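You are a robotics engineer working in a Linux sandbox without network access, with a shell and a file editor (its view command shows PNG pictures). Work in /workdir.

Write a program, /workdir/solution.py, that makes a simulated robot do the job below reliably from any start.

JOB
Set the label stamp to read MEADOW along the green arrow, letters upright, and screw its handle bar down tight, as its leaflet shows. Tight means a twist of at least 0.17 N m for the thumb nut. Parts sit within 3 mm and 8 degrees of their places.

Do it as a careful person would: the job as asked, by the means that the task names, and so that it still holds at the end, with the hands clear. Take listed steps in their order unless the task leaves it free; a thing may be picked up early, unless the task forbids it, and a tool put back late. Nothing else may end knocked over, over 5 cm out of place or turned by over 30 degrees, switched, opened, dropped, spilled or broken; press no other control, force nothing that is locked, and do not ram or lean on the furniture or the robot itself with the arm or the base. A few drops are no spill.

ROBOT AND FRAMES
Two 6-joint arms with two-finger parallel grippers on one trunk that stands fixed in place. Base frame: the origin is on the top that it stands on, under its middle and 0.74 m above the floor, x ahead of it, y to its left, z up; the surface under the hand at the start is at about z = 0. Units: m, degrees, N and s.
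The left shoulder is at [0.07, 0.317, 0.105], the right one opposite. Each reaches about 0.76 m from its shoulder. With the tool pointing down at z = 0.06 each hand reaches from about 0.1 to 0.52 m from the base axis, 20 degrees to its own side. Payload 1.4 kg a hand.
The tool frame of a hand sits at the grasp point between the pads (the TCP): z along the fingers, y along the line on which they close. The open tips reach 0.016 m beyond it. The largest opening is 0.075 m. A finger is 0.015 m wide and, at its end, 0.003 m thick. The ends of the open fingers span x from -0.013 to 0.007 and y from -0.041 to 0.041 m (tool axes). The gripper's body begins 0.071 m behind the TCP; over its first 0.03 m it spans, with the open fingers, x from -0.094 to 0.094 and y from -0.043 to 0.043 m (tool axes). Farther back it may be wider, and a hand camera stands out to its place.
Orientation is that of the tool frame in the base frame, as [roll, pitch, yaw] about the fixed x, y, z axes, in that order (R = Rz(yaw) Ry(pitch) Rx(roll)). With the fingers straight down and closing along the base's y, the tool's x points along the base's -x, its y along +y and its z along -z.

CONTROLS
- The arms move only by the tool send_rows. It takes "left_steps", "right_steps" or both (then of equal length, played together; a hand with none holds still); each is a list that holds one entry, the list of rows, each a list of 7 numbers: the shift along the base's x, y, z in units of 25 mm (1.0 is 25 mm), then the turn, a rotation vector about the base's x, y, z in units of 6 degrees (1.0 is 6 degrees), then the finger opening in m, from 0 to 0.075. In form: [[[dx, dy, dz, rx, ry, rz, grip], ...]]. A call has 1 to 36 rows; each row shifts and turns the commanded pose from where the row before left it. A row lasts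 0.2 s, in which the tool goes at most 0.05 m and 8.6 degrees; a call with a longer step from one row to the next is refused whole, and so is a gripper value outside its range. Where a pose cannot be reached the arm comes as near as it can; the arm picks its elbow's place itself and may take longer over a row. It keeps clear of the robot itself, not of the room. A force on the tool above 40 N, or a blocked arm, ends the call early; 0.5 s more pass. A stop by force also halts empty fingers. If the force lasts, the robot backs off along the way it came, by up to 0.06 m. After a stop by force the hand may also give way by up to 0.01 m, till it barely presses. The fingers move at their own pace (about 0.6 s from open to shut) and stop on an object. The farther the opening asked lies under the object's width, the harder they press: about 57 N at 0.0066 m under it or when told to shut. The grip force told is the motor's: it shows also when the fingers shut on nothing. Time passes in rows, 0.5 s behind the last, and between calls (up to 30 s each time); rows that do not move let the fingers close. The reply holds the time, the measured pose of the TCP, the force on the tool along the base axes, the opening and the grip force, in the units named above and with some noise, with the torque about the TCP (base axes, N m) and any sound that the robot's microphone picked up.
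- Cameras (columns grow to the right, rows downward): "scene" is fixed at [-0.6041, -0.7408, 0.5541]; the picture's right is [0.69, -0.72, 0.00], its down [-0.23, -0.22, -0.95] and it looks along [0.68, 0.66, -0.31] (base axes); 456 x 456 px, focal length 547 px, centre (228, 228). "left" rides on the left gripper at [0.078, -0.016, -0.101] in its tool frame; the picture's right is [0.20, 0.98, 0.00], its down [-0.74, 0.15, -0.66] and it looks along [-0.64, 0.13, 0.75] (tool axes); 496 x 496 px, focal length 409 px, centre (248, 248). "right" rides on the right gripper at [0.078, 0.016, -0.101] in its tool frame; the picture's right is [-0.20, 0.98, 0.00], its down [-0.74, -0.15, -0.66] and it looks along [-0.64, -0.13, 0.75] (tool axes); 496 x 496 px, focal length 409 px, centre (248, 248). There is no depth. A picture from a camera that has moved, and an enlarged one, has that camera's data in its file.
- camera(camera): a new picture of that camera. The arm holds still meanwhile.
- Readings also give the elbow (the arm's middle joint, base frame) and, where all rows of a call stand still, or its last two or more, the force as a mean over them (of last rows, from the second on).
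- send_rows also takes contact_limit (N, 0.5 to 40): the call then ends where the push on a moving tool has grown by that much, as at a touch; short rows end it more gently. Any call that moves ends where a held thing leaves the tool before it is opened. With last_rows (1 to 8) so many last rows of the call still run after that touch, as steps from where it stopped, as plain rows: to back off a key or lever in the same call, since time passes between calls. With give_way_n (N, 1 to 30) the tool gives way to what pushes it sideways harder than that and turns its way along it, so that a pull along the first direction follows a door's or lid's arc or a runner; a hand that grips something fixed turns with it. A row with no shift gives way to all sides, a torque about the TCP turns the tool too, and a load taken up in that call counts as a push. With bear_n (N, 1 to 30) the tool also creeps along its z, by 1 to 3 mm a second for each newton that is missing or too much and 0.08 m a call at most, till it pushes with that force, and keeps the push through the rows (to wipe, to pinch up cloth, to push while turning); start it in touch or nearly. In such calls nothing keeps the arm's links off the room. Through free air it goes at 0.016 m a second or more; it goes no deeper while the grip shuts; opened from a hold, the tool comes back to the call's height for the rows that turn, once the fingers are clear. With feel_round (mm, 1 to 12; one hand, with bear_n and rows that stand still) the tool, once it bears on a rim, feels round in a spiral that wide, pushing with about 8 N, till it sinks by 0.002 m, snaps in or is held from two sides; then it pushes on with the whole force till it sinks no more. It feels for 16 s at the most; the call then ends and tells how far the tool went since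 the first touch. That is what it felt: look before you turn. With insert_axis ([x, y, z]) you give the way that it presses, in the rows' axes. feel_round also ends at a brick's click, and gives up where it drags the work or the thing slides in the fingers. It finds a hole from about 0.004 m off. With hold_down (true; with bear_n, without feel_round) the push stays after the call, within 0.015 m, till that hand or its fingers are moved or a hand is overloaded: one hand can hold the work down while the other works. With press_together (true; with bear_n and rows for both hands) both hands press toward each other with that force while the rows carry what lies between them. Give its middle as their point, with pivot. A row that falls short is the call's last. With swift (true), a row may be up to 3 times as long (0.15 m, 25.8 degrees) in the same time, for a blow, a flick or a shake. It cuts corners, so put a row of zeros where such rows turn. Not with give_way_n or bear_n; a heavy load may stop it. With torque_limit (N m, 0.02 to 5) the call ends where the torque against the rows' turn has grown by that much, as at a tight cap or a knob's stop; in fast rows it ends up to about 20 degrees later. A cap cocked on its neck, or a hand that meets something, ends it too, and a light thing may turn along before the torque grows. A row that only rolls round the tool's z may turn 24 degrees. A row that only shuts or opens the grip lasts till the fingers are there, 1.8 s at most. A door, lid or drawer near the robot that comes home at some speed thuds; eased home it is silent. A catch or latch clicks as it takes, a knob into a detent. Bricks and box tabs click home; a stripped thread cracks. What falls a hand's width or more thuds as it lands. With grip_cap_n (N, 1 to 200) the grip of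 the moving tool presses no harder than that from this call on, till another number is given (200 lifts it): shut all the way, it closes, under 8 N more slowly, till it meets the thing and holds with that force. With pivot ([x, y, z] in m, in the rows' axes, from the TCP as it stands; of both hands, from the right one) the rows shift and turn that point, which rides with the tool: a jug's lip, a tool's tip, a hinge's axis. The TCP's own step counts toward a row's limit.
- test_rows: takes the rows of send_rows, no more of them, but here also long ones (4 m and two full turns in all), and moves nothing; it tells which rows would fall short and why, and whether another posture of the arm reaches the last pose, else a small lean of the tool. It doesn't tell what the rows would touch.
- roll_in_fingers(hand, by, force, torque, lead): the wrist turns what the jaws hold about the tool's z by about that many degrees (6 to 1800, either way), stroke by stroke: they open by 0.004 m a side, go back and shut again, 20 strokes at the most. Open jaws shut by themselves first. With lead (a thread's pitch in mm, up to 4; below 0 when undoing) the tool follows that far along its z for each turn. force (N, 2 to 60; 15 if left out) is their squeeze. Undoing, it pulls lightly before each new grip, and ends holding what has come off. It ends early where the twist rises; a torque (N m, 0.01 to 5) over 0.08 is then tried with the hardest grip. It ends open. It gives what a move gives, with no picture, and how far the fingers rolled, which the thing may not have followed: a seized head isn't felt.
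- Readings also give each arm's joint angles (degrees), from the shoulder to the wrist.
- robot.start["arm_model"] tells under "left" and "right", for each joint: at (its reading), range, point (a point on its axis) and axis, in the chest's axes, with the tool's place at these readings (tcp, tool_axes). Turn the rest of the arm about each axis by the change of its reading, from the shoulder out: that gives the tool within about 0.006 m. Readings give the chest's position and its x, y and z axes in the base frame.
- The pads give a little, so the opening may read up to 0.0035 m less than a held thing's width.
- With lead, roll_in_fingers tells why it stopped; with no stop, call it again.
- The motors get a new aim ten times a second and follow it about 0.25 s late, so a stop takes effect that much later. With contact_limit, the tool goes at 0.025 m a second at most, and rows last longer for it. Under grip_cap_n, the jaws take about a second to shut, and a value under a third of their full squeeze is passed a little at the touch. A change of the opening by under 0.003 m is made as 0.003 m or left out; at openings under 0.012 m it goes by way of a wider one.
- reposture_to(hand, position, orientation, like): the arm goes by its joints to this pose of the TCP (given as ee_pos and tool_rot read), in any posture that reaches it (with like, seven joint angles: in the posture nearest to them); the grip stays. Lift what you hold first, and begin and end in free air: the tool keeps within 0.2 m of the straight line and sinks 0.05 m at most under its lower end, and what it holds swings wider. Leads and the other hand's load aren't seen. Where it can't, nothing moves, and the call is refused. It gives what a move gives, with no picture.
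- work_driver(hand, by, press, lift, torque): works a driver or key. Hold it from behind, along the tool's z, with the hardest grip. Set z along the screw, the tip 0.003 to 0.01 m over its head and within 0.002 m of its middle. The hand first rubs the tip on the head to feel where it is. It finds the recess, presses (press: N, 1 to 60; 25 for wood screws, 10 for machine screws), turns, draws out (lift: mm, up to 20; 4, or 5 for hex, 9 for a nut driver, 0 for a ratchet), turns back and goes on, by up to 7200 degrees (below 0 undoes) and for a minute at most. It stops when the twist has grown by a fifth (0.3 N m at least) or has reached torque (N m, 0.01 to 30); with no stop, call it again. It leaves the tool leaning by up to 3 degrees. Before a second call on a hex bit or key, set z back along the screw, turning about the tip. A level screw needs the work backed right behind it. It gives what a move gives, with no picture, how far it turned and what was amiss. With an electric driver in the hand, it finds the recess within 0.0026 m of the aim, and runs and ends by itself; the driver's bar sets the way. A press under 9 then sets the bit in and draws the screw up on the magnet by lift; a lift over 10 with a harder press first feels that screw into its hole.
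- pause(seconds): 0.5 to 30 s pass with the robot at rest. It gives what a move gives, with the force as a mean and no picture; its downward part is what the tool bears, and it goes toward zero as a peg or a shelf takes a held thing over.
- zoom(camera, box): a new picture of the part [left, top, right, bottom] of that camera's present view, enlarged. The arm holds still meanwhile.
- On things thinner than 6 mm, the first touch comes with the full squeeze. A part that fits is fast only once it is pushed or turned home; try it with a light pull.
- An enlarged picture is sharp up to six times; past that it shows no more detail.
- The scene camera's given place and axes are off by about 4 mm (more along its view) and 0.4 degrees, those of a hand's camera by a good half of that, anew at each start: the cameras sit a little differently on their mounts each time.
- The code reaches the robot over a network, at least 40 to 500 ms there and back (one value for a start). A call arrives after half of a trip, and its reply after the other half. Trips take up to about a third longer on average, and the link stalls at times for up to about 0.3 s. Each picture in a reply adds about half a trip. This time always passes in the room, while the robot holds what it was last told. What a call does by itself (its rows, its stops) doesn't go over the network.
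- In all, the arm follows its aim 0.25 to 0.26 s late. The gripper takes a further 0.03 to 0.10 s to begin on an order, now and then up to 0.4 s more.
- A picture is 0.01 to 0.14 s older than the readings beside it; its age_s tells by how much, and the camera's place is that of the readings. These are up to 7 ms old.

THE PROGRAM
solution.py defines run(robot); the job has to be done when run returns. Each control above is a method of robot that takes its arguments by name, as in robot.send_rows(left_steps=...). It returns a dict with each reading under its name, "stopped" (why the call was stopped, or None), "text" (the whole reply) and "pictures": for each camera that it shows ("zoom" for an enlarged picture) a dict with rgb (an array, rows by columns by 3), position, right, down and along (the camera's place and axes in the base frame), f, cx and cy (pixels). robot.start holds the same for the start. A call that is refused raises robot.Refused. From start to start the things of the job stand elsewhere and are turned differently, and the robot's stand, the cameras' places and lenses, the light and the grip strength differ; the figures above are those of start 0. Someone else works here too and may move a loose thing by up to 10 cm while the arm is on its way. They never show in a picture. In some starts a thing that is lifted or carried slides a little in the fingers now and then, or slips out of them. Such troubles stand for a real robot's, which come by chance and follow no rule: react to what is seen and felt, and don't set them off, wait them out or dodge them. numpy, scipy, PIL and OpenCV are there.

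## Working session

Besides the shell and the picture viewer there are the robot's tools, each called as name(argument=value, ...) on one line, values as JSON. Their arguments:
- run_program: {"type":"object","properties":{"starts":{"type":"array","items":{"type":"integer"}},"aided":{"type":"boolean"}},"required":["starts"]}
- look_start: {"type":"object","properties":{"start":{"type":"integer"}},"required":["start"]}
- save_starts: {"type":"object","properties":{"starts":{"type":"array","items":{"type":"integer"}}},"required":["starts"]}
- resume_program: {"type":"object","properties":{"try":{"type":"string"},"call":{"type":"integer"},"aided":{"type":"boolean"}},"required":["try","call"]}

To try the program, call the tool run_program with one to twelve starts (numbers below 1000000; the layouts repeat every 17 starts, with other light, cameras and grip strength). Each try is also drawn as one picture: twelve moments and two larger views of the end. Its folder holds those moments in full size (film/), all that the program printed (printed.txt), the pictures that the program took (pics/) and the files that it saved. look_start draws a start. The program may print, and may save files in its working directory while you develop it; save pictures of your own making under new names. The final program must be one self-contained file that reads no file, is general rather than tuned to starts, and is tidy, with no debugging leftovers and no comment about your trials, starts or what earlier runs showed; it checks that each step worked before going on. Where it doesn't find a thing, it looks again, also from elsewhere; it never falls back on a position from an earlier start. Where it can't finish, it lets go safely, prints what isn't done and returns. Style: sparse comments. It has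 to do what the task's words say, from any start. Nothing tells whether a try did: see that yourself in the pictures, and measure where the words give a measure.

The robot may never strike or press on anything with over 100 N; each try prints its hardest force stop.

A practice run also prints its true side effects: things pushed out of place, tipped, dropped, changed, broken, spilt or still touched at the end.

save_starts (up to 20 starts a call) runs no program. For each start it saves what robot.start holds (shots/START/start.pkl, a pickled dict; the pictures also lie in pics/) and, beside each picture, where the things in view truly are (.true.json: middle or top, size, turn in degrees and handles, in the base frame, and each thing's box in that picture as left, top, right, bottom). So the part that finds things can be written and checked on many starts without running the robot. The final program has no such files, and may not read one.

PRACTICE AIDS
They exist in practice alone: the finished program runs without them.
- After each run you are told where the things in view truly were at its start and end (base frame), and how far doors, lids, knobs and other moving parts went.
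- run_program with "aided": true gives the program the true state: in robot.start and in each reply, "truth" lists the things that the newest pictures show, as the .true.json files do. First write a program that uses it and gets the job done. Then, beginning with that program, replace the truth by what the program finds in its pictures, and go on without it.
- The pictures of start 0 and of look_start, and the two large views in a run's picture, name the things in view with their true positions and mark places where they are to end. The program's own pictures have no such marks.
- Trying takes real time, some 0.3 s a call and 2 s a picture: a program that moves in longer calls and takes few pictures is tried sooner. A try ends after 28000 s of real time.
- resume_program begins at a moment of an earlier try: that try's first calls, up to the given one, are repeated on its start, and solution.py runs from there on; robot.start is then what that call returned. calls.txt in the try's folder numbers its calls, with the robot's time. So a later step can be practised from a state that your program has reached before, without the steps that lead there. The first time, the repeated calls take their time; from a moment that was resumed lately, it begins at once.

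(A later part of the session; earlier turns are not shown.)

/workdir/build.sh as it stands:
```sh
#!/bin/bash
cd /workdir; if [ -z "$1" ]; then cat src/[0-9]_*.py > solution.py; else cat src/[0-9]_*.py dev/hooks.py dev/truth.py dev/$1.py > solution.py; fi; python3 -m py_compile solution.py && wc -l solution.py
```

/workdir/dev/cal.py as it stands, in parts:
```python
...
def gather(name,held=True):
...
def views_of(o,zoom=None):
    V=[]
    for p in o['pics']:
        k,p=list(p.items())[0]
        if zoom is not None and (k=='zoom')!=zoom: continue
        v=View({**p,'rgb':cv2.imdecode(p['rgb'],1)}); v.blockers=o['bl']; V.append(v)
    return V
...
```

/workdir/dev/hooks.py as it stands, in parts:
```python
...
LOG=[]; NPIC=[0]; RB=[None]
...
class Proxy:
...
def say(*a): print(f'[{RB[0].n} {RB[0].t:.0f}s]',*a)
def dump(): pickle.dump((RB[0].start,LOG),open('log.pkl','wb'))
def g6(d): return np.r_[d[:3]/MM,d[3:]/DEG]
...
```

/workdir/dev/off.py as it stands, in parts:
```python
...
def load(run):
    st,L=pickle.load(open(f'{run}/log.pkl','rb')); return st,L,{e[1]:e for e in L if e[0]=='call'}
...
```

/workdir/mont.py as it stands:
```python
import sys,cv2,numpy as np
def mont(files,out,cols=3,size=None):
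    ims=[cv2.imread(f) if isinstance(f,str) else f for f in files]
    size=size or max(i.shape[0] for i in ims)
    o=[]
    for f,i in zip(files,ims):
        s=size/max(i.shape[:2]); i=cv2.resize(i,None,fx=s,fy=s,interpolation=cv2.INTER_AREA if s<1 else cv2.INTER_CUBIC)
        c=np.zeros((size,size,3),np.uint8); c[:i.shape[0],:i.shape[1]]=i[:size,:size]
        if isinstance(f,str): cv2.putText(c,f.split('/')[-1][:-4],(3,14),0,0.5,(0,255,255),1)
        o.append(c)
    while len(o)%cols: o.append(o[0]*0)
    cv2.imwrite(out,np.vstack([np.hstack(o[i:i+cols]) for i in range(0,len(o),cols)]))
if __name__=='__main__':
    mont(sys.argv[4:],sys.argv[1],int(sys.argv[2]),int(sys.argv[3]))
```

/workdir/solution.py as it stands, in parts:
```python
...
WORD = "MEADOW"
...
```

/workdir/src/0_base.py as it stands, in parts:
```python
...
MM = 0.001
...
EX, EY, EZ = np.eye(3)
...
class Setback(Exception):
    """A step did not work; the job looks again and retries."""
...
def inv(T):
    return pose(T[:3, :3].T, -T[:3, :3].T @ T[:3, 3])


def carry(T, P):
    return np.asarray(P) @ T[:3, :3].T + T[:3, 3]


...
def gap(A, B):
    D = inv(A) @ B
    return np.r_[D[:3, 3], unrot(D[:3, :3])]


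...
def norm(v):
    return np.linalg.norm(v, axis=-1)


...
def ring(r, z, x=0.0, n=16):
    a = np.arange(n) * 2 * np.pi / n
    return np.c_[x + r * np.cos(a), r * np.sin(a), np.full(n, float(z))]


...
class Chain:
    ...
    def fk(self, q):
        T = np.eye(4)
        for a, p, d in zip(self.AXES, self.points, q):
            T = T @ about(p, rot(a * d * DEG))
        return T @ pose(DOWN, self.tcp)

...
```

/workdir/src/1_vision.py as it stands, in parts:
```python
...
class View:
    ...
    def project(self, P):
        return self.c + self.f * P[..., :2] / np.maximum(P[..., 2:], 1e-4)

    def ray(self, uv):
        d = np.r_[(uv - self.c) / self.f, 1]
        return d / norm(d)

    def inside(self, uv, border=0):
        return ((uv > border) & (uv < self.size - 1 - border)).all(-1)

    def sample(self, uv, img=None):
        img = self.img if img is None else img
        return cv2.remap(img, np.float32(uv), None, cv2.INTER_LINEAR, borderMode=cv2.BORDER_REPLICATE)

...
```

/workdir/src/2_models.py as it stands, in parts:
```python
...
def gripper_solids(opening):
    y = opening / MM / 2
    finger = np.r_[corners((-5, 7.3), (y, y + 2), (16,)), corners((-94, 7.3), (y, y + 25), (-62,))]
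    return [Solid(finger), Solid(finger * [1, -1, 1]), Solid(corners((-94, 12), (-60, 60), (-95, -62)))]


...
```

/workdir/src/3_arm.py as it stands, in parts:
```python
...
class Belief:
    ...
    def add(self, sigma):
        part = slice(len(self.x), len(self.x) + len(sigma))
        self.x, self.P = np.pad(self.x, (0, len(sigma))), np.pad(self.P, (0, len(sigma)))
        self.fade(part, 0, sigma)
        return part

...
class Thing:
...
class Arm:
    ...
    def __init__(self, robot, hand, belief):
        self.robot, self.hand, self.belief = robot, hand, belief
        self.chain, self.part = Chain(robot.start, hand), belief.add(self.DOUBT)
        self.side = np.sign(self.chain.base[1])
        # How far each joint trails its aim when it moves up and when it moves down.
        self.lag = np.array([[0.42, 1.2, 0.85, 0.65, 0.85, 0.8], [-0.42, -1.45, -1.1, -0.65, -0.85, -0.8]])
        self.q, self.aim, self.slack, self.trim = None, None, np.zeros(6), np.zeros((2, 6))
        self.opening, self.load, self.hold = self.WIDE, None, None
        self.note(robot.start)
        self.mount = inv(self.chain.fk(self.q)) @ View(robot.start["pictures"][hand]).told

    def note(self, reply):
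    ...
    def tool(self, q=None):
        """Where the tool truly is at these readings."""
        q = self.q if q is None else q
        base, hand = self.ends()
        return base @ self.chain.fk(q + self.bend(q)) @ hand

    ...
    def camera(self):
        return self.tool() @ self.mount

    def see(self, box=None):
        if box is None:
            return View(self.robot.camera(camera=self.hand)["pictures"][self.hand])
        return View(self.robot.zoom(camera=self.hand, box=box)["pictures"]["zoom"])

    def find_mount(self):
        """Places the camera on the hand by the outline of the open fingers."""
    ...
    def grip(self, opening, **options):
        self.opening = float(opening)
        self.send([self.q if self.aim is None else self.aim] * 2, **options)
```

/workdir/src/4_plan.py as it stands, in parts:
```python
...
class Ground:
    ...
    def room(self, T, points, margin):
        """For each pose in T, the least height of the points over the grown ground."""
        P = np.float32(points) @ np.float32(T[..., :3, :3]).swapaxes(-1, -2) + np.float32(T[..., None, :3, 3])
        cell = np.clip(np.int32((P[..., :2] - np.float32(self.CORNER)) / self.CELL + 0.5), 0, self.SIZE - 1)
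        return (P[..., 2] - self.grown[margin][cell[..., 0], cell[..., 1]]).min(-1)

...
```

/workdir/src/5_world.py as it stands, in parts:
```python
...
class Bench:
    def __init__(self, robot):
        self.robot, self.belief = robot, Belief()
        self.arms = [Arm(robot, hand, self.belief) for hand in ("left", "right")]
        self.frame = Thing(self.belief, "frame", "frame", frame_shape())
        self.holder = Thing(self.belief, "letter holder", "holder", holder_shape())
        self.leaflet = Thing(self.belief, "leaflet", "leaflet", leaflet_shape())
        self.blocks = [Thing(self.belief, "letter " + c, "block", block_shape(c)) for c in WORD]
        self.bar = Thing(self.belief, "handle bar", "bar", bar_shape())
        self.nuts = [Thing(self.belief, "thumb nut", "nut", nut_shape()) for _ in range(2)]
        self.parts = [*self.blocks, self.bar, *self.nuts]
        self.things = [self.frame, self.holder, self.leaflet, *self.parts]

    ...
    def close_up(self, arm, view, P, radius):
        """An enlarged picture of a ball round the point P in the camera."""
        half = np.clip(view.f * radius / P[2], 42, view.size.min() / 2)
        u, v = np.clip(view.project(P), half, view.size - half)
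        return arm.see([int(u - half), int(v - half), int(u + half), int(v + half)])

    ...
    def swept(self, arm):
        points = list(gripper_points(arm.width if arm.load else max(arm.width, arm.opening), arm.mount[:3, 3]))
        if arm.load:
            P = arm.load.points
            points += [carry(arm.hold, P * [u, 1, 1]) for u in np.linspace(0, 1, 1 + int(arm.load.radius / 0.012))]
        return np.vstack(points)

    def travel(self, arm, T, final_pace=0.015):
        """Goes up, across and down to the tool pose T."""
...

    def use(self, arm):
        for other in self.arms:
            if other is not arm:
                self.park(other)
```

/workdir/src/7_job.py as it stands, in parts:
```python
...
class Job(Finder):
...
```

```bash
cd /workdir && cat > src/6_find.py <<'EOF'


# ---------------------------------------------------------------- searching the table

TABLE = np.stack(np.meshgrid(np.arange(-0.1, 0.9, 0.004), np.arange(-0.8, 0.8, 0.004), [0.0], indexing="ij"), -1)[:, :, 0]
PLACES = TABLE[::5, ::5].reshape(-1, 3) + 0.015 * EZ
LOOKOUTS = np.array([[base, shoulder, elbow, -5, yaw, roll] for base in range(-90, 91, 15)
                     for shoulder, elbow in ((-25, 25), (-12, 10), (0, -2), (20, -28), (35, -45))
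                     for yaw, roll in ((0, 0), (-10, 55), (10, -55), (-8, 105), (8, -105))], float)


class Finder(Bench):
    def __init__(self, robot):
        super().__init__(robot)
        self.shunned = {}
        self.surveyed = False

    def open_part(self, arm, view, things=()):
        """The pixels that neither the gripper nor one of these things covers."""
        mask = np.ones(view.rgb.shape[:2], np.uint8)
        bodies = [carry(inv(arm.mount), solid.points) for solid in gripper_solids(arm.width)]
        bodies += [carry(inv(arm.camera()) @ t.pose, solid.points) for t in things for solid in t.shape.solids]
        for P in bodies:
            if P[:, 2].min() > 0.01:
                cv2.fillConvexPoly(mask, cv2.convexHull(np.int32(view.project(P))), 0)
        return cv2.erode(mask, np.ones((9, 9)))

    def coverage(self, camera, view, mask):
        """How well a small part would show at each place."""
        P = carry(inv(camera), PLACES)
        uv, distance = view.project(P), norm(P)
        u, v = np.int32(np.clip(uv, 0, view.size - 1)).T
        steep = np.clip((camera[2, 3] / distance - 0.42) / 0.2, 0, 1)
        return mask[v, u] * view.inside(uv, 25) * steep * np.clip((0.56 - distance) / 0.15, 0, 1)

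    def next_lookout(self, weight, used):
        """The arm and posture that show most of the weighted places."""
        ground, options = self.ground(), []
        for arm in self.arms:
            mask = cv2.erode(self.open_part(arm, arm.view), np.ones((31, 31)))
            poses, points = np.array([arm.tool(q) for q in LOOKOUTS]), self.swept(arm)
            for i in np.flatnonzero(ground.room(poses, points, 20) > 0.03):
                if (arm, i) not in used and (self.surveyed or LOOKOUTS[i, 1] <= 0):
                    way = np.abs(LOOKOUTS[i] - arm.q) @ [1, 1, 1, 0, 0, 0.4] + 150 * (arm is not self.active)
                    options.append((weight @ self.coverage(poses[i] @ arm.mount, arm.view, mask) / (150 + way), arm, i))
        return max(options, key=lambda option: option[0])[1:]

    def reachable(self):
        r = np.min([norm(PLACES - arm.chain.base) for arm in self.arms], axis=0)
        return (r > 0.07) * np.clip((0.64 - r) / 0.1, 0, 1) * np.clip(PLACES[:, 0] / 0.1 + 0.2, 0.02, 1)

    def bare(self, xy):
        return np.ones(len(xy), bool)

    def find(self, thing):
        if not thing.known:
            raise Setback("lost")
EOF
python3 - <<'EOF'
import re
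s=open('/workdir/src/3_arm.py').read()
s=s.replace('''        self.mount = inv(self.chain.fk(self.q)) @ View(robot.start["pictures"][hand]).told
''','''        self.view = View(robot.start["pictures"][hand])
        self.mount = inv(self.chain.fk(self.q)) @ self.view.told
''')
open('/workdir/src/3_arm.py','w').write(s)
s=open('/workdir/src/5_world.py').read()
s=s.replace('''        self.frame = Thing(''','''        self.active = self.arms[1]
        self.frame = Thing(''',1)
s=s.replace('''    def use(self, arm):
''','''    def use(self, arm):
        self.active = arm
''')
open('/workdir/src/5_world.py','w').write(s)
EOF
cat > t22.py <<'EOF'
exec(open('dev/off.py').read())
class R: start=pickle.load(open('shots/1/start.pkl','rb'))
b=Job(R)
w=b.reachable()*np.exp(-(PLACES[:,1]/0.62)**4); used=set(); w0=w.sum(); ims=[]
for k in range(20):
    t=time.time(); arm,i=b.next_lookout(w,used); used.add((arm,i)); b.active=arm; arm.q=LOOKOUTS[i].copy()
    c=b.coverage(arm.camera(),arm.view,cv2.erode(b.open_part(arm,arm.view),np.ones((31,31))))
    w=w*(1-.9*c); print(arm.hand,arm.q,round(w.sum()/w0,2),round(w.max(),2),round(time.time()-t,2))
    ims.append(cv2.resize(np.uint8(np.dstack([w,w,np.maximum(c,w)]).reshape(50,80,3)[::-1,::-1]*255),None,fx=4,fy=4,interpolation=0))
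cv2.imwrite('p.png',np.vstack([np.hstack(ims[i:i+5]) for i in range(0,20,5)]))
v=arm.view; cv2.imwrite('p2.png',v.rgb[...,::-1]//(2-b.open_part(arm,v)[...,None]))
EOF
python3 t22.py && python3 mont.py m1.png 1 1000 p.png
```

```text
right [15.  0. -2. -5.  0.  0.] 0.9 1.0 0.23
right [ 60.   0.  -2.  -5. -10.  55.] 0.8 1.0 0.23
right [ 75.   0.  -2.  -5. -10.  55.] 0.74 1.0 0.23
right [-15.   0.  -2.  -5. -10.  55.] 0.67 1.0 0.23
left [  0.   0.  -2.  -5.  10. -55.] 0.58 1.0 0.22
left [-15.   0.  -2.  -5.  10. -55.] 0.53 1.0 0.22
left [ 30.   0.  -2.  -5.  10. -55.] 0.48 1.0 0.22
left [ 30. -25.  25.  -5.  -8. 105.] 0.43 1.0 0.22
right [   0.  -25.   25.   -5.    8. -105.] 0.37 1.0 0.22
right [-60. -25.  25.  -5. -10.  55.] 0.33 1.0 0.23
right [ 15.   0.  -2.  -5. -10.  55.] 0.3 1.0 0.22
right [ 60. -25.  25.  -5.  10. -55.] 0.26 1.0 0.22
left [ 60. -12.  10.  -5.   0.   0.] 0.24 1.0 0.22
left [-30.   0.  -2.  -5.  10. -55.] 0.22 1.0 0.22
left [ 15.   0.  -2.  -5.  10. -55.] 0.21 1.0 0.22
left [-75. -12.  10.  -5. -10.  55.] 0.19 0.96 0.21
right [-30.   0.  -2.  -5. -10.  55.] 0.17 0.96 0.21
right [-60.   0.  -2.  -5. -10.  55.] 0.16 0.96 0.21
right [  0.   0.  -2.  -5. -10.  55.] 0.15 0.96 0.21
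right [30.  0. -2. -5.  0.  0.] 0.14 0.96 0.21
```

View /workdir/p.png

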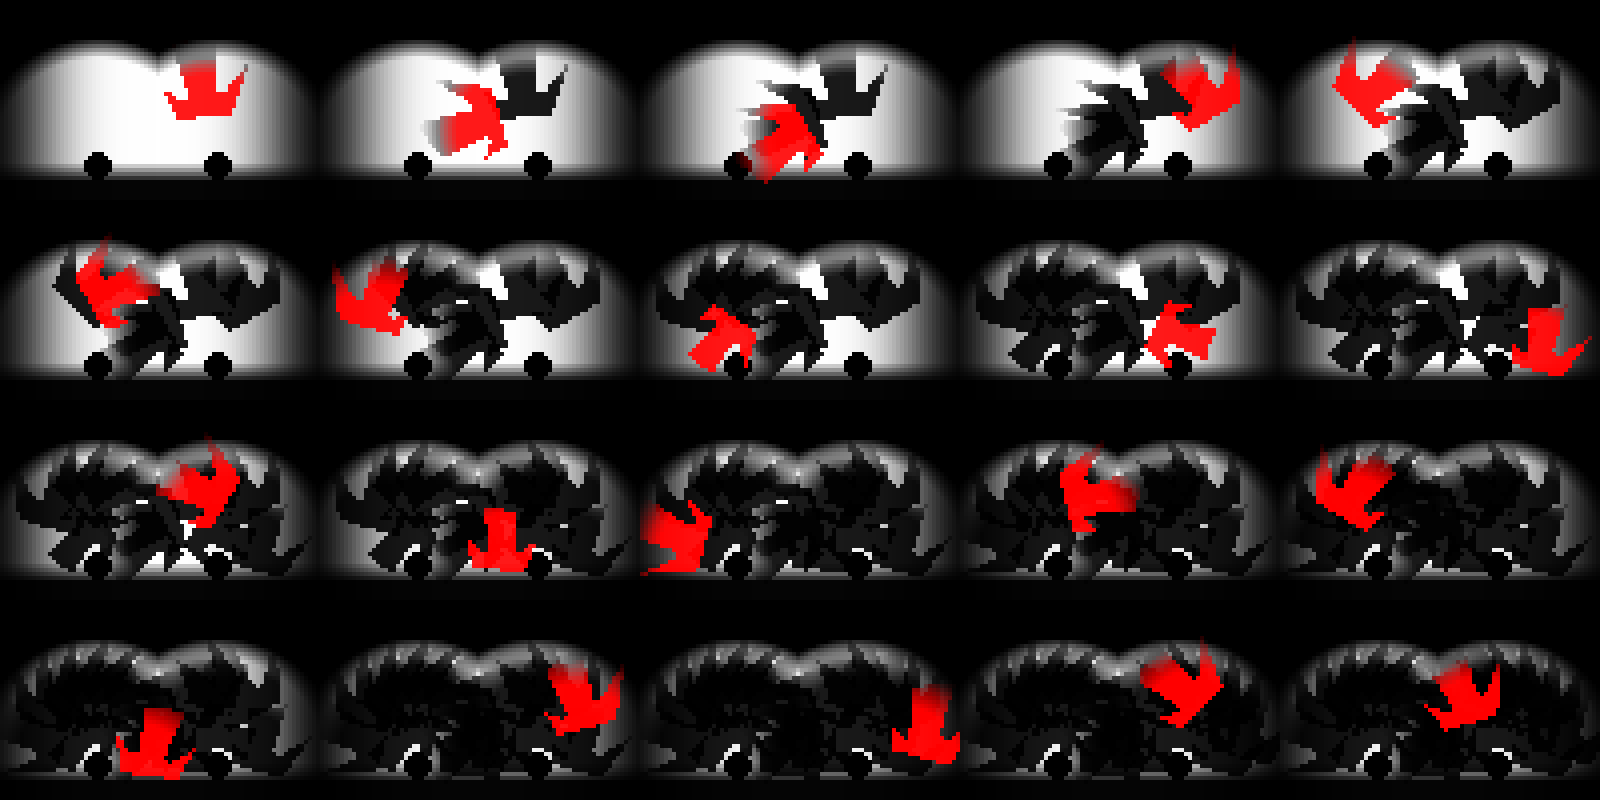

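```bash
cd /workdir && sed -i 's/^b=Job(R)/b=Job(R)\nfor a in b.arms: a.width=a.opening=0.004/' t22.py && python3 t22.py | awk '{print $(NF-2)}' | tr '\n' ' '
cat > dev/x5.py <<'EOF'
def run(robot):
    robot=Proxy(robot); b=Job(robot)
    try:
        for arm in b.arms:
            m=arm.mount; say('mount',arm.find_mount(),g6(gap(m,arm.mount))); LOG.append(('mount',arm.hand,arm.mount))
        for arm in b.arms: arm.grip(0.004)
        w=b.reachable()*np.exp(-(PLACES[:,1]/0.55)**4); used=set(); cnt={}
        for k in range(14):
            arm,i=b.next_lookout(w,used); used.add((arm,i)); b.use(arm)
            b.travel(arm,arm.tool(LOOKOUTS[i])); v=arm.see(); m=b.open_part(arm,v)
            say(arm.hand,LOOKOUTS[i],(arm.q-LOOKOUTS[i]).round(1))
            w=w*(1-.9*b.coverage(arm.camera(),v,cv2.erode(m,np.ones((31,31)))))
            for t in list(robot.truth):
                if t['name'] in('letter block','thumb nut'):
                    key=tuple(np.round(t['centre'],2)); x0,y0,x1,y1=t['box']
                    u,vv=int((x0+x1)/2),int((y0+y1)/2)
                    if cnt.get(key,0)<1 and 20<u<476 and 20<vv<476 and m[vv,u] and norm(t['centre']-arm.camera()[:3,3])<.5:
                        cnt[key]=cnt.get(key,0)+1
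                        P=v.ray(np.array([u,vv]))*norm(t['centre']-arm.camera()[:3,3]); b.close_up(arm,v,P,0.035)
    except Exception: print(traceback.format_exc())
    dump()
EOF
./build.sh x5; python3 - <<'EOF'
import pickle
s=pickle.load(open('/workdir/shots/1/start.pkl','rb')); print(s.keys())
st,L=pickle.load(open('/workdir/runs/013_start1/log.pkl','rb'))
c=[e for e in L if e[0]=='call' and e[2]=='camera'][3]; print(c[4]['truth'][:2])
EOF
```

```text
0.9 0.8 0.73 0.64 0.57 0.53 0.46 0.41 0.38 0.34 0.32 0.31 0.28 0.25 0.22 0.2 0.19 0.18 0.17 0.15 1274 solution.py
dict_keys(['stopped', 'text', 't', 'left_ee_pos', 'left_tool_rot', 'left_contact_force', 'left_wrist_torque', 'left_grip_width', 'left_grasp_force', 'left_joint angles', 'left_elbow', 'right_ee_pos', 'right_tool_rot', 'right_contact_force', 'right_wrist_torque', 'right_grip_width', 'right_grasp_force', 'right_joint angles', 'right_elbow', 'chest position', 'chest axes', 'pictures', 'arm_model'])
[{'name': 'letter block', 'centre': [0.451, -0.013, 0.017], 'size': [0.02, 0.024, 0.034], 'yaw': 80.0, 'tilt': 0, 'foot_top_z': [0.0, 0.034]}, {'name': 'letter block', 'centre': [0.48, 0.28, 0.017], 'size': [0.02, 0.024, 0.034], 'yaw': 85.0, 'tilt': 0, 'foot_top_z': [0.0, 0.034]}]
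```

```bash
cd /workdir && cat > t23.py <<'EOF'
exec(open('dev/cal.py').read())
def tint(rgb):
    log=np.log(np.float32(rgb)+6); return log-log.mean(-1,keepdims=True)
def ch(t): return np.stack([t[...,0]-t[...,2], t[...,1]-(t[...,0]+t[...,2])/2],-1)
pts={'letter':[[8.5,y,34] for y in range(-10,11,2)]+[[-8.5,y,34] for y in range(-10,11,2)]+[[10,0,25],[-10,0,25],[0,12,25]],'thumb':ring(8,14),'handle':[[x,0,12] for x in(-70,-60,-50,-40,40,50,60,70)],'frame':[[x,15,0] for x in range(-70,71,10)]}
for name in ['letter '+c for c in WORD]+['thumb nut','handle bar','frame']:
    rows=[]
    for o in gather(name,False):
        V=views_of(o,False)
        if not V: continue
        v=V[0]; t=ch(tint(v.img)); m=(t[...,1]>.08)&(t[...,1]<.4)&(abs(t[...,0])<.5); tab=np.median(t[m],0)
        uv=v.project(carry(o['X'],np.array(pts[name.split()[0]])*MM)); uv=uv[v.inside(uv)]
        if len(uv)<4: continue
        rgb=v.sample(uv[None])[0]; c=np.median(ch(tint(rgb)),0); rows.append([*tab,*c,*(c-tab),np.log(np.median(rgb.mean(1))/np.median(v.img[m].mean(1)))])
    R=np.array(rows); print(name,len(R)); print('  ',np.percentile(R,[3,50,97],axis=0).round(2).tolist())
EOF
python3 t23.py
```

```text
letter M 21
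   [[-0.01, 0.14, 0.53, -0.43, 0.47, -0.6, -0.14], [0.07, 0.18, 0.99, -0.36, 0.93, -0.53, -0.0], [0.17, 0.18, 1.3, -0.19, 1.23, -0.37, 0.31]]
letter E 17
   [[-0.02, 0.13, 0.76, 0.35, 0.79, 0.18, 0.03], [0.04, 0.17, 1.13, 0.41, 1.04, 0.26, 0.4], [0.16, 0.19, 1.38, 0.51, 1.27, 0.34, 0.49]]
letter A 21
   [[-0.02, 0.14, -0.94, -0.02, -1.02, -0.17, -0.35], [0.04, 0.17, -0.82, 0.01, -0.88, -0.15, 0.08], [0.15, 0.18, -0.56, 0.05, -0.63, -0.11, 0.31]]
letter D 25
   [[-0.02, 0.13, 0.33, 0.0, 0.34, -0.15, -0.27], [0.05, 0.17, 1.11, 0.1, 1.06, -0.07, 0.28], [0.17, 0.18, 1.58, 0.25, 1.47, 0.07, 0.56]]
letter O 15
   [[-0.03, 0.14, -0.09, 0.34, -0.09, 0.18, -0.24], [0.04, 0.17, -0.03, 0.55, -0.07, 0.39, -0.03], [0.16, 0.19, 0.1, 0.61, -0.04, 0.45, 0.21]]
letter W 32
   [[-0.01, 0.14, -0.28, -0.54, -0.3, -0.69, -0.11], [0.11, 0.16, -0.16, -0.43, -0.27, -0.6, 0.18], [0.17, 0.18, -0.05, -0.29, -0.22, -0.44, 0.46]]
thumb nut 31
   [[-0.03, 0.13, 0.8, 0.26, 0.79, 0.1, -0.94], [0.03, 0.18, 1.31, 0.4, 1.29, 0.23, -0.27], [0.18, 0.18, 1.55, 0.45, 1.38, 0.27, 0.53]]
handle bar 21
   [[-0.03, 0.12, 0.31, -0.01, 0.3, -0.16, 0.04], [0.05, 0.17, 0.41, 0.05, 0.35, -0.12, 0.39], [0.18, 0.18, 0.51, 0.06, 0.37, -0.1, 0.5]]
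frame 102
   [[-0.03, 0.13, -0.05, -0.02, -0.08, -0.17, -0.8], [0.08, 0.17, 0.09, 0.02, -0.02, -0.15, 0.23], [0.17, 0.18, 0.46, 0.07, 0.4, -0.07, 0.73]]
```

```bash
cd /workdir && cat > dev/x5.py <<'EOF'
def run(robot):
    robot=Proxy(robot); b=Job(robot)
    try:
        for arm in b.arms:
            m=arm.mount; say('mount',arm.find_mount(),g6(gap(m,arm.mount))); LOG.append(('mount',arm.hand,arm.mount))
        w=b.reachable()*np.exp(-(PLACES[:,1]/0.55)**4); used=set(); done=[]
        for k in range(14):
            arm,i=b.next_lookout(w,used); used.add((arm,i)); b.use(arm)
            b.travel(arm,arm.tool(LOOKOUTS[i])); v=arm.see(); m=b.open_part(arm,v)
            if np.abs(arm.q-LOOKOUTS[i]).max()>1.5: say(arm.hand,LOOKOUTS[i],(arm.q-LOOKOUTS[i]).round(1))
            w=w*(1-.9*b.coverage(arm.camera(),v,cv2.erode(m,np.ones((31,31)))))
            r,g,bl=np.moveaxis(np.log(v.img+6),2,0); z=.87*(r-bl)+1j*(g-(r+bl)/2)
            t=z[(abs(z.imag-.22)<.14)&(abs(z.real)<.4)&(m>0)]; z=z-np.median(t.real)-1j*np.median(t.imag)+.165j
            like=np.uint8(abs(z)>np.where(z.real>.3,.5,.33))*m
            like=cv2.morphologyEx(like,cv2.MORPH_CLOSE,np.ones((5,5)))
            n,lab,st,cs=cv2.connectedComponentsWithStats(like); C=arm.camera()
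            for s,uv in zip(st[1:],cs[1:]):
                d=v.ray(uv); dz=C[2,:3]@d
                if dz>-.3: continue
                P=d*(.02-C[2,3])/dz; p=carry(C,P)
                if 100e-6<s[4]*(P[2]/v.f)**2<1600e-6 and norm(P)<.55 and sum(norm(p-o)<.04 for o in done)<2 and any(norm(p-t['centre'])<.05 for t in robot.truth if t['name'] in('letter block','thumb nut')):
                    done.append(p); b.close_up(arm,v,P,.035)
    except Exception: print(traceback.format_exc())
    dump()
EOF
./build.sh x5
```

```text
1277 solution.py
```

run_program(starts=[17,20,21,24,25,29,31,33], aided=true)

```text
start 17: the program ran to its end; ended at 104 s after 53 calls; force stops 0; side effects: none; picture: runs/014_start17/film.png
truly, at the start (base frame, m): letter block middle [0.273, 0.22, 0.017], turned -10.0 degrees; letter block middle [0.336, 0.51, 0.017], turned 122.0 degrees; letter block middle [0.203, 0.335, 0.017], turned -111.0 degrees; letter block middle [0.458, 0.279, 0.017], turned 119.0 degrees; letter block middle [0.208, 0.159, 0.017], turned -146.0 degrees; letter block middle [0.562, 0.443, 0.017], turned -125.0 degrees; handle bar middle [0.146, -0.076, 0.032], turned 62.0 degrees; thumb nut middle [0.218, 0.096, 0.007], turned -93.0 degrees; thumb nut middle [0.423, -0.019, 0.007], turned 94.0 degrees; letter holder middle [0.337, 0.405, 0.009], turned -90.0 degrees
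truly, at the end (base frame, m): letter block middle [0.273, 0.22, 0.017], turned -10.0 degrees; letter block middle [0.336, 0.51, 0.017], turned 122.0 degrees; letter block middle [0.203, 0.335, 0.017], turned -111.0 degrees; letter block middle [0.458, 0.279, 0.017], turned 119.0 degrees; letter block middle [0.208, 0.159, 0.017], turned -146.0 degrees; letter block middle [0.562, 0.443, 0.017], turned -125.0 degrees; handle bar middle [0.146, -0.076, 0.032], turned 62.0 degrees; thumb nut middle [0.218, 0.096, 0.007], turned -93.0 degrees; thumb nut middle [0.423, -0.019, 0.007], turned 94.0 degrees; toy lantern middle [0.242, -0.411, 0.049], turned -90.0 degrees; toadstool stem middle [0.242, -0.495, 0.033], turned -90.0 degrees; toadstool stem middle [0.242, -0.453, 0.033], turned -90.0 degrees; chimney pot middle [0.242, -0.537, 0.027], turned -90.0 degrees; stamp frame middle [0.352, 0.16, 0.044], turned -90.0 degrees; toadstool stem middle [0.242, -0.579, 0.033], turned -90.0 degrees; peg holder middle [0.242, -0.495, 0.01], turned -90.0 degrees
[1 0s] mount True [ 4.13 -0.67 -4.27 -0.01  0.01  0.04]
[2 0s] mount True [-0.79 -3.46  2.99 -0.01  0.01  0.04]

start 20: the program ran to its end; ended at 92 s after 50 calls; force stops 0; side effects: none; picture: runs/014_start20/film.png
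truly, at the start (base frame, m): letter block middle [0.426, -0.045, 0.017], turned 150.0 degrees; letter block middle [0.435, 0.194, 0.017], turned -25.0 degrees; letter block middle [0.504, 0.286, 0.017], turned -177.0 degrees; letter block middle [0.207, 0.236, 0.017], turned -161.0 degrees; letter block middle [0.382, 0.4, 0.017], turned 54.0 degrees; handle bar middle [0.162, -0.215, 0.032], turned 89.0 degrees; thumb nut middle [0.446, 0.04, 0.007], turned -173.0 degrees; thumb nut middle [0.425, -0.117, 0.007], turned 15.0 degrees; letter holder middle [0.337, 0.205, 0.009], turned -90.0 degrees; stamp frame middle [0.352, -0.04, 0.044], turned -90.0 degrees; stamp leaflet middle [0.591, 0.013, 0.133], turned -93.0 degrees; toy lantern middle [0.242, -0.611, 0.049], turned -90.0 degrees; toadstool cap middle [0.332, -0.64, 0.01], turned -90.0 degrees; toadstool stem middle [0.242, -0.653, 0.033], turned -90.0 degrees; toadstool cap middle [0.377, -0.7, 0.01], turned -90.0 degrees; toadstool stem middle [0.242, -0.695, 0.033], turned -90.0 degrees
truly, at the end (base frame, m): letter block middle [0.222, 0.006, 0.017], turned -42.0 degrees; letter block middle [0.426, -0.045, 0.017], turned 150.0 degrees; letter block middle [0.435, 0.194, 0.017], turned -25.0 degrees; letter block middle [0.504, 0.286, 0.017], turned -177.0 degrees; letter block middle [0.207, 0.236, 0.017], turned -161.0 degrees; letter block middle [0.382, 0.4, 0.017], turned 54.0 degrees; handle bar middle [0.162, -0.215, 0.032], turned 89.0 degrees; thumb nut middle [0.446, 0.04, 0.007], turned -173.0 degrees; thumb nut middle [0.425, -0.117, 0.007], turned 15.0 degrees; stamp frame middle [0.352, -0.04, 0.044], turned -90.0 degrees; letter holder middle [0.337, 0.205, 0.009], turned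 -90.0 degrees; stamp leaflet middle [0.591, 0.013, 0.133], turned -93.0 degrees
[1 0s] mount True [-1.28  1.3   0.83  0.01 -0.01 -0.05]
[2 0s] mount True [-0.65  1.59 -2.16 -0.01 -0.01 -0.  ]

start 21: the program ran to its end; ended at 83 s after 51 calls; force stops 0; side effects: none; picture: runs/014_start21/film.png
truly, at the start (base frame, m): letter block middle [0.074, 0.039, 0.017], turned 114.0 degrees; letter block middle [0.474, 0.0, 0.017], turned -84.0 degrees; letter block middle [0.243, -0.062, 0.017], turned -130.0 degrees; letter block middle [0.43, 0.234, 0.017], turned 133.0 degrees; letter block middle [0.442, -0.112, 0.017], turned -101.0 degrees; letter block middle [0.278, 0.003, 0.017], turned 155.0 degrees; handle bar middle [0.416, -0.305, 0.032], turned -110.0 degrees; thumb nut middle [0.228, -0.143, 0.007], turned -105.0 degrees; thumb nut middle [0.195, -0.025, 0.007], turned 72.0 degrees; letter holder middle [0.337, 0.155, 0.009], turned -90.0 degrees; stamp frame middle [0.352, -0.09, 0.044], turned -90.0 degrees; stamp leaflet middle [0.619, -0.123, 0.133], turned -86.0 degrees; toy lantern middle [0.242, -0.661, 0.049], turned -90.0 degrees
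truly, at the end (base frame, m): letter block middle [0.074, 0.039, 0.017], turned 114.0 degrees; letter block middle [0.474, 0.0, 0.017], turned -84.0 degrees; letter block middle [0.243, -0.062, 0.017], turned -130.0 degrees; letter block middle [0.442, -0.112, 0.017], turned -101.0 degrees; letter block middle [0.278, 0.003, 0.017], turned 155.0 degrees; handle bar middle [0.416, -0.305, 0.032], turned -110.0 degrees; thumb nut middle [0.228, -0.143, 0.007], turned -105.0 degrees; thumb nut middle [0.195, -0.025, 0.007], turned 72.0 degrees; charcoal carton middle [0.237, 0.715, 0.01], turned -96.0 degrees; moss tin middle [0.157, 0.715, 0.01], turned -70.0 degrees; coir tablet middle [0.317, 0.72, 0.01], turned -90.0 degrees; toy lantern middle [0.242, -0.661, 0.049], turned -90.0 degrees; stamp frame middle [0.352, -0.09, 0.044], turned -90.0 degrees; plant feed carton middle [0.392, 0.715, 0.01], turned -82.0 degrees; toadstool stem middle [0.242, -0.703, 0.033], turned -90.0 degrees; toadstool stem middle [0.242, -0.745, 0.033], turned -90.0 degrees
[1 0s] mount True [-0.95 -3.04 -0.04 -0.01  0.01  0.07]
[2 0s] mount True [ 0.16 -1.95  1.54  0.02  0.01  0.07]

start 24: the program ran to its end; ended at 106 s after 52 calls; force stops 0; side effects: none; picture: runs/014_start24/film.png
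truly, at the start (base frame, m): letter block middle [0.445, -0.011, 0.017], turned 63.0 degrees; letter block middle [0.276, -0.081, 0.017], turned -127.0 degrees; letter block middle [0.366, 0.279, 0.017], turned 11.0 degrees; letter block middle [0.203, 0.071, 0.017], turned 158.0 degrees; letter block middle [0.163, -0.069, 0.017], turned 23.0 degrees; handle bar middle [0.196, -0.2, 0.032], turned -19.0 degrees; thumb nut middle [0.432, -0.184, 0.007], turned -36.0 degrees; thumb nut middle [0.366, -0.358, 0.007], turned -108.0 degrees; letter holder middle [0.337, 0.155, 0.009], turned -90.0 degrees; stamp frame middle [0.352, -0.09, 0.044], turned -90.0 degrees; stamp leaflet middle [0.608, -0.058, 0.133], turned -80.0 degrees; toy lantern middle [0.242, -0.661, 0.049], turned -90.0 degrees; plant feed carton middle [0.392, 0.715, 0.01], turned -82.0 degrees; coir tablet middle [0.317, 0.72, 0.01], turned -90.0 degrees; toadstool stem middle [0.242, -0.703, 0.033], turned -90.0 degrees
truly, at the end (base frame, m): letter block middle [0.445, -0.011, 0.017], turned 63.0 degrees; letter block middle [0.276, -0.081, 0.017], turned -127.0 degrees; letter block middle [0.366, 0.279, 0.017], turned 11.0 degrees; letter block middle [0.203, 0.071, 0.017], turned 158.0 degrees; letter block middle [0.163, -0.069, 0.017], turned 23.0 degrees; handle bar middle [0.196, -0.2, 0.032], turned -19.0 degrees; thumb nut middle [0.432, -0.184, 0.007], turned -36.0 degrees; thumb nut middle [0.366, -0.358, 0.007], turned -108.0 degrees; toy lantern middle [0.242, -0.661, 0.049], turned -90.0 degrees; toadstool stem middle [0.242, -0.703, 0.033], turned -90.0 degrees; toadstool stem middle [0.242, -0.745, 0.033], turned -90.0 degrees; toadstool cap middle [0.332, -0.69, 0.01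], turned -90.0 degrees; peg holder middle [0.242, -0.745, 0.01], turned -90.0 degrees; letter holder middle [0.337, 0.155, 0.009], turned -90.0 degrees; chimney pot middle [0.242, -0.787, 0.027], turned -90.0 degrees; toadstool cap middle [0.377, -0.75, 0.01], turned -90.0 degrees
[1 0s] mount True [ 1.16 -1.56  3.49 -0.01 -0.01 -0.09]
[2 0s] mount True [ 0.43 -0.84 -0.39 -0.01 -0.   -0.02]

start 25: the program ran to its end; ended at 96 s after 56 calls; force stops 0; side effects: none; picture: runs/014_start25/film.png
truly, at the start (base frame, m): letter block middle [0.173, -0.029, 0.017], turned -71.0 degrees; letter block middle [0.395, 0.147, 0.017], turned 164.0 degrees; letter block middle [0.146, 0.286, 0.017], turned -30.0 degrees; letter block middle [0.173, 0.073, 0.017], turned -130.0 degrees; letter block middle [0.205, 0.386, 0.017], turned 82.0 degrees; handle bar middle [0.119, 0.044, 0.032], turned 89.0 degrees; thumb nut middle [0.368, -0.214, 0.007], turned 152.0 degrees; thumb nut middle [0.264, -0.329, 0.007], turned 130.0 degrees; letter holder middle [0.287, 0.255, 0.009], turned -90.0 degrees; stamp leaflet middle [0.562, 0.064, 0.133], turned -88.0 degrees; stamp frame middle [0.302, 0.01, 0.044], turned -90.0 degrees; toy lantern middle [0.192, -0.561, 0.049], turned -90.0 degrees; peg holder middle [0.192, -0.645, 0.01], turned -90.0 degrees
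truly, at the end (base frame, m): letter block middle [0.173, -0.029, 0.017], turned -71.0 degrees; letter block middle [0.397, 0.069, 0.017], turned 77.0 degrees; letter block middle [0.146, 0.286, 0.017], turned -30.0 degrees; letter block middle [0.173, 0.073, 0.017], turned -130.0 degrees; letter block middle [0.205, 0.386, 0.017], turned 82.0 degrees; handle bar middle [0.119, 0.044, 0.032], turned 89.0 degrees; thumb nut middle [0.368, -0.214, 0.007], turned 152.0 degrees; thumb nut middle [0.264, -0.329, 0.007], turned 130.0 degrees; toy lantern middle [0.192, -0.561, 0.049], turned -90.0 degrees; toadstool stem middle [0.192, -0.603, 0.033], turned -90.0 degrees; toadstool stem middle [0.192, -0.645, 0.033], turned -90.0 degrees; toadstool cap middle [0.282, -0.59, 0.01], turned -90.0 degrees; peg holder middle [0.192, -0.645, 0.01], turned -90.0 degrees; chimney pot middle [0.192, -0.687, 0.027], turned -90.0 degrees; letter holder middle [0.287, 0.255, 0.009], turned -90.0 degrees; toadstool cap middle [0.327, -0.65, 0.01], turned -90.0 degrees
[1 0s] mount True [-1.61 -0.25  2.61  0.   -0.   -0.03]
[2 0s] mount True [0.03 1.   4.43 0.01 0.02 0.07]

start 29: the program ran to its end; ended at 81 s after 51 calls; force stops 0; side effects: none; picture: runs/014_start29/film.png
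truly, at the start (base frame, m): letter block middle [0.176, 0.205, 0.017], turned 129.0 degrees; letter block middle [0.443, 0.042, 0.017], turned 22.0 degrees; letter block middle [0.228, 0.022, 0.01], turned 21.0 degrees; letter block middle [0.448, -0.097, 0.017], turned 131.0 degrees; handle bar middle [0.463, -0.318, 0.032], turned -103.0 degrees; thumb nut middle [0.33, -0.339, 0.007], turned -121.0 degrees; thumb nut middle [0.275, -0.431, 0.007], turned -32.0 degrees; stamp frame middle [0.352, -0.14, 0.044], turned -90.0 degrees; letter holder middle [0.333, 0.099, 0.009], turned -93.0 degrees; stamp leaflet middle [0.617, -0.17, 0.133], turned -92.0 degrees; plant feed carton middle [0.392, 0.665, 0.01], turned -82.0 degrees; coir tablet middle [0.317, 0.67, 0.01], turned -90.0 degrees
truly, at the end (base frame, m): letter block middle [0.176, 0.205, 0.017], turned 129.0 degrees; letter block middle [0.263, -0.014, 0.017], turned -140.0 degrees; letter block middle [0.228, -0.129, 0.017], turned 17.0 degrees; letter block middle [0.443, 0.042, 0.017], turned 22.0 degrees; letter block middle [0.228, 0.022, 0.01], turned 21.0 degrees; letter block middle [0.448, -0.097, 0.017], turned 131.0 degrees; handle bar middle [0.463, -0.318, 0.032], turned -103.0 degrees; thumb nut middle [0.33, -0.339, 0.007], turned -121.0 degrees; thumb nut middle [0.275, -0.431, 0.007], turned -32.0 degrees; stamp frame middle [0.352, -0.14, 0.044], turned -90.0 degrees; moss tin middle [0.157, 0.665, 0.01], turned -70.0 degrees; coir tablet middle [0.317, 0.67, 0.01], turned -90.0 degrees; plant feed carton middle [0.392, 0.665, 0.01], turned -82.0 degrees; letter holder middle [0.333, 0.099, 0.009], turned -93.0 degrees; stamp leaflet middle [0.617, -0.17, 0.133], turned -92.0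 degrees
[1 0s] mount True [-0.18  1.3   1.08 -0.04  0.01  0.04]
[2 0s] mount True [-1.28 -2.04  3.08  0.02  0.01  0.01]

start 31: the program ran to its end; ended at 4 s after 4 calls; force stops 0; side effects: none; picture: runs/014_start31/film.png
truly, at the start (base frame, m): letter block middle [0.226, 0.202, 0.017], turned 89.0 degrees; letter block middle [0.354, -0.2, 0.017], turned -38.0 degrees; letter block middle [0.591, -0.209, 0.017], turned -158.0 degrees; letter block middle [0.114, -0.07, 0.017], turned 140.0 degrees; letter block middle [0.249, -0.119, 0.017], turned 145.0 degrees; letter block middle [0.172, -0.134, 0.017], turned 43.0 degrees; handle bar middle [0.439, -0.447, 0.032], turned -75.0 degrees; thumb nut middle [0.505, -0.318, 0.007], turned 120.0 degrees; thumb nut middle [0.558, -0.259, 0.007], turned 177.0 degrees; stamp frame middle [0.419, -0.133, 0.044], turned -45.0 degrees; letter holder middle [0.235, 0.03, 0.009], turned -45.0 degrees; stamp leaflet middle [0.648, 0.007, 0.133], turned -48.0 degrees
truly, at the end (base frame, m): letter block middle [0.226, 0.202, 0.017], turned 89.0 degrees; letter block middle [0.354, -0.2, 0.017], turned -38.0 degrees; letter block middle [0.591, -0.209, 0.017], turned -158.0 degrees; letter block middle [0.114, -0.07, 0.017], turned 140.0 degrees; letter block middle [0.249, -0.119, 0.017], turned 145.0 degrees; letter block middle [0.172, -0.134, 0.017], turned 43.0 degrees; handle bar middle [0.439, -0.447, 0.032], turned -75.0 degrees; thumb nut middle [0.505, -0.318, 0.007], turned 120.0 degrees; thumb nut middle [0.558, -0.259, 0.007], turned 177.0 degrees; stamp frame middle [0.419, -0.133, 0.044], turned -45.0 degrees; letter holder middle [0.235, 0.03, 0.009], turned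 -45.0 degrees; stamp leaflet middle [0.648, 0.007, 0.133], turned -48.0 degrees
[1 0s] mount True [ 1.15  1.4   0.79 -0.02  0.01  0.08]
[2 0s] mount True [ 0.48 -0.53  4.3   0.    0.01  0.01]
[4 4s] STOPPED send_rows stopped in row 8 (left hand): the arm was blocked; the commanded pose is now the measured one
[4 4s] SETBACK the left arm stopped: stopped in row 8 (left hand): the arm was blocked; the commanded pose is now the measured one
Traceback (most recent call last):
  File "solution.py", line 1261, in run
    arm,i=b.next_lookout(w,used); used.add((arm,i)); b.use(arm)
                                                     ~~~~~^^^^^
  File "solution.py", line 949, in use
    self.park(other)
    ~~~~~~~~~^^^^^^^
  File "solution.py", line 943, in park
    self.travel(arm, arm.tool(q))
    ~~~~~~~~~~~^^^^^^^^^^^^^^^^^^
  File "solution.py", line 936, in travel
    arm.follow([*up, *across, *down[::-1], arm.joints(T)])
    ~~~~~~~~~~^^^^^^^^^^^^^^^^^^^^^^^^^^^^^^^^^^^^^^^^^^^^
  File "solution.py", line 1204, in g
    r=f(s,*a,**k)
  File "solution.py", line 676, in follow
    self.send(aims + [aims[-1]] * 2 + ([] if press else [path[-1]]))
    ~~~~~~~~~^^^^^^^^^^^^^^^^^^^^^^^^^^^^^^^^^^^^^^^^^^^^^^^^^^^^^^^
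  File "solution.py", line 660, in send
    raise Setback(f"the {self.hand} arm stopped: {reply['stopped']}")
<run_path>.Setback: the left arm stopped: stopped in row 8 (left hand): the arm was blocked; the commanded pose is now the measured one

start 33: the program ran to its end; ended at 104 s after 55 calls; force stops 0; side effects: none; picture: runs/014_start33/film.png
truly, at the start (base frame, m): letter block middle [0.209, 0.34, 0.017], turned -81.0 degrees; letter block middle [0.441, 0.45, 0.017], turned 98.0 degrees; letter block middle [0.239, -0.017, 0.017], turned -38.0 degrees; letter block middle [0.227, 0.124, 0.017], turned 176.0 degrees; letter block middle [0.437, 0.265, 0.017], turned -37.0 degrees; letter block middle [0.178, 0.021, 0.017], turned -36.0 degrees; handle bar middle [0.312, -0.315, 0.032], turned -27.0 degrees; thumb nut middle [0.162, -0.157, 0.007], turned -23.0 degrees; thumb nut middle [0.428, -0.012, 0.007], turned 152.0 degrees; letter holder middle [0.337, 0.305, 0.009], turned -90.0 degrees; stamp leaflet middle [0.602, 0.158, 0.133], turned -79.0 degrees; stamp frame middle [0.352, 0.06, 0.044], turned -90.0 degrees; toy lantern middle [0.242, -0.511, 0.049], turned -90.0 degrees
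truly, at the end (base frame, m): letter block middle [0.441, 0.45, 0.017], turned 98.0 degrees; letter block middle [0.178, 0.021, 0.017], turned -36.0 degrees; handle bar middle [0.312, -0.315, 0.032], turned -27.0 degrees; thumb nut middle [0.162, -0.157, 0.007], turned -23.0 degrees; thumb nut middle [0.428, -0.012, 0.007], turned 152.0 degrees; toy lantern middle [0.242, -0.511, 0.049], turned -90.0 degrees; toadstool stem middle [0.242, -0.553, 0.033], turned -90.0 degrees; toadstool stem middle [0.242, -0.595, 0.033], turned -90.0 degrees; peg holder middle [0.242, -0.595, 0.01], turned -90.0 degrees; chimney pot middle [0.242, -0.637, 0.027], turned -90.0 degrees; letter holder middle [0.337, 0.305, 0.009], turned -90.0 degrees; toadstool cap middle [0.332, -0.54, 0.01], turned -90.0 degrees; toadstool stem middle [0.242, -0.679, 0.033], turned -90.0 degrees; toadstool cap middle [0.377, -0.6, 0.01], turned -90.0 degrees; toadstool cap middle [0.337, -0.665, 0.01], turned -90.0 degrees; stamp frame middle [0.352, 0.06, 0.044], turned -90.0 degrees
[1 0s] mount True [ 1.22  0.54  1.61 -0.    0.02  0.04]
[2 0s] mount True [ 0.71  0.46  4.33  0.02 -0.01 -0.03]
```

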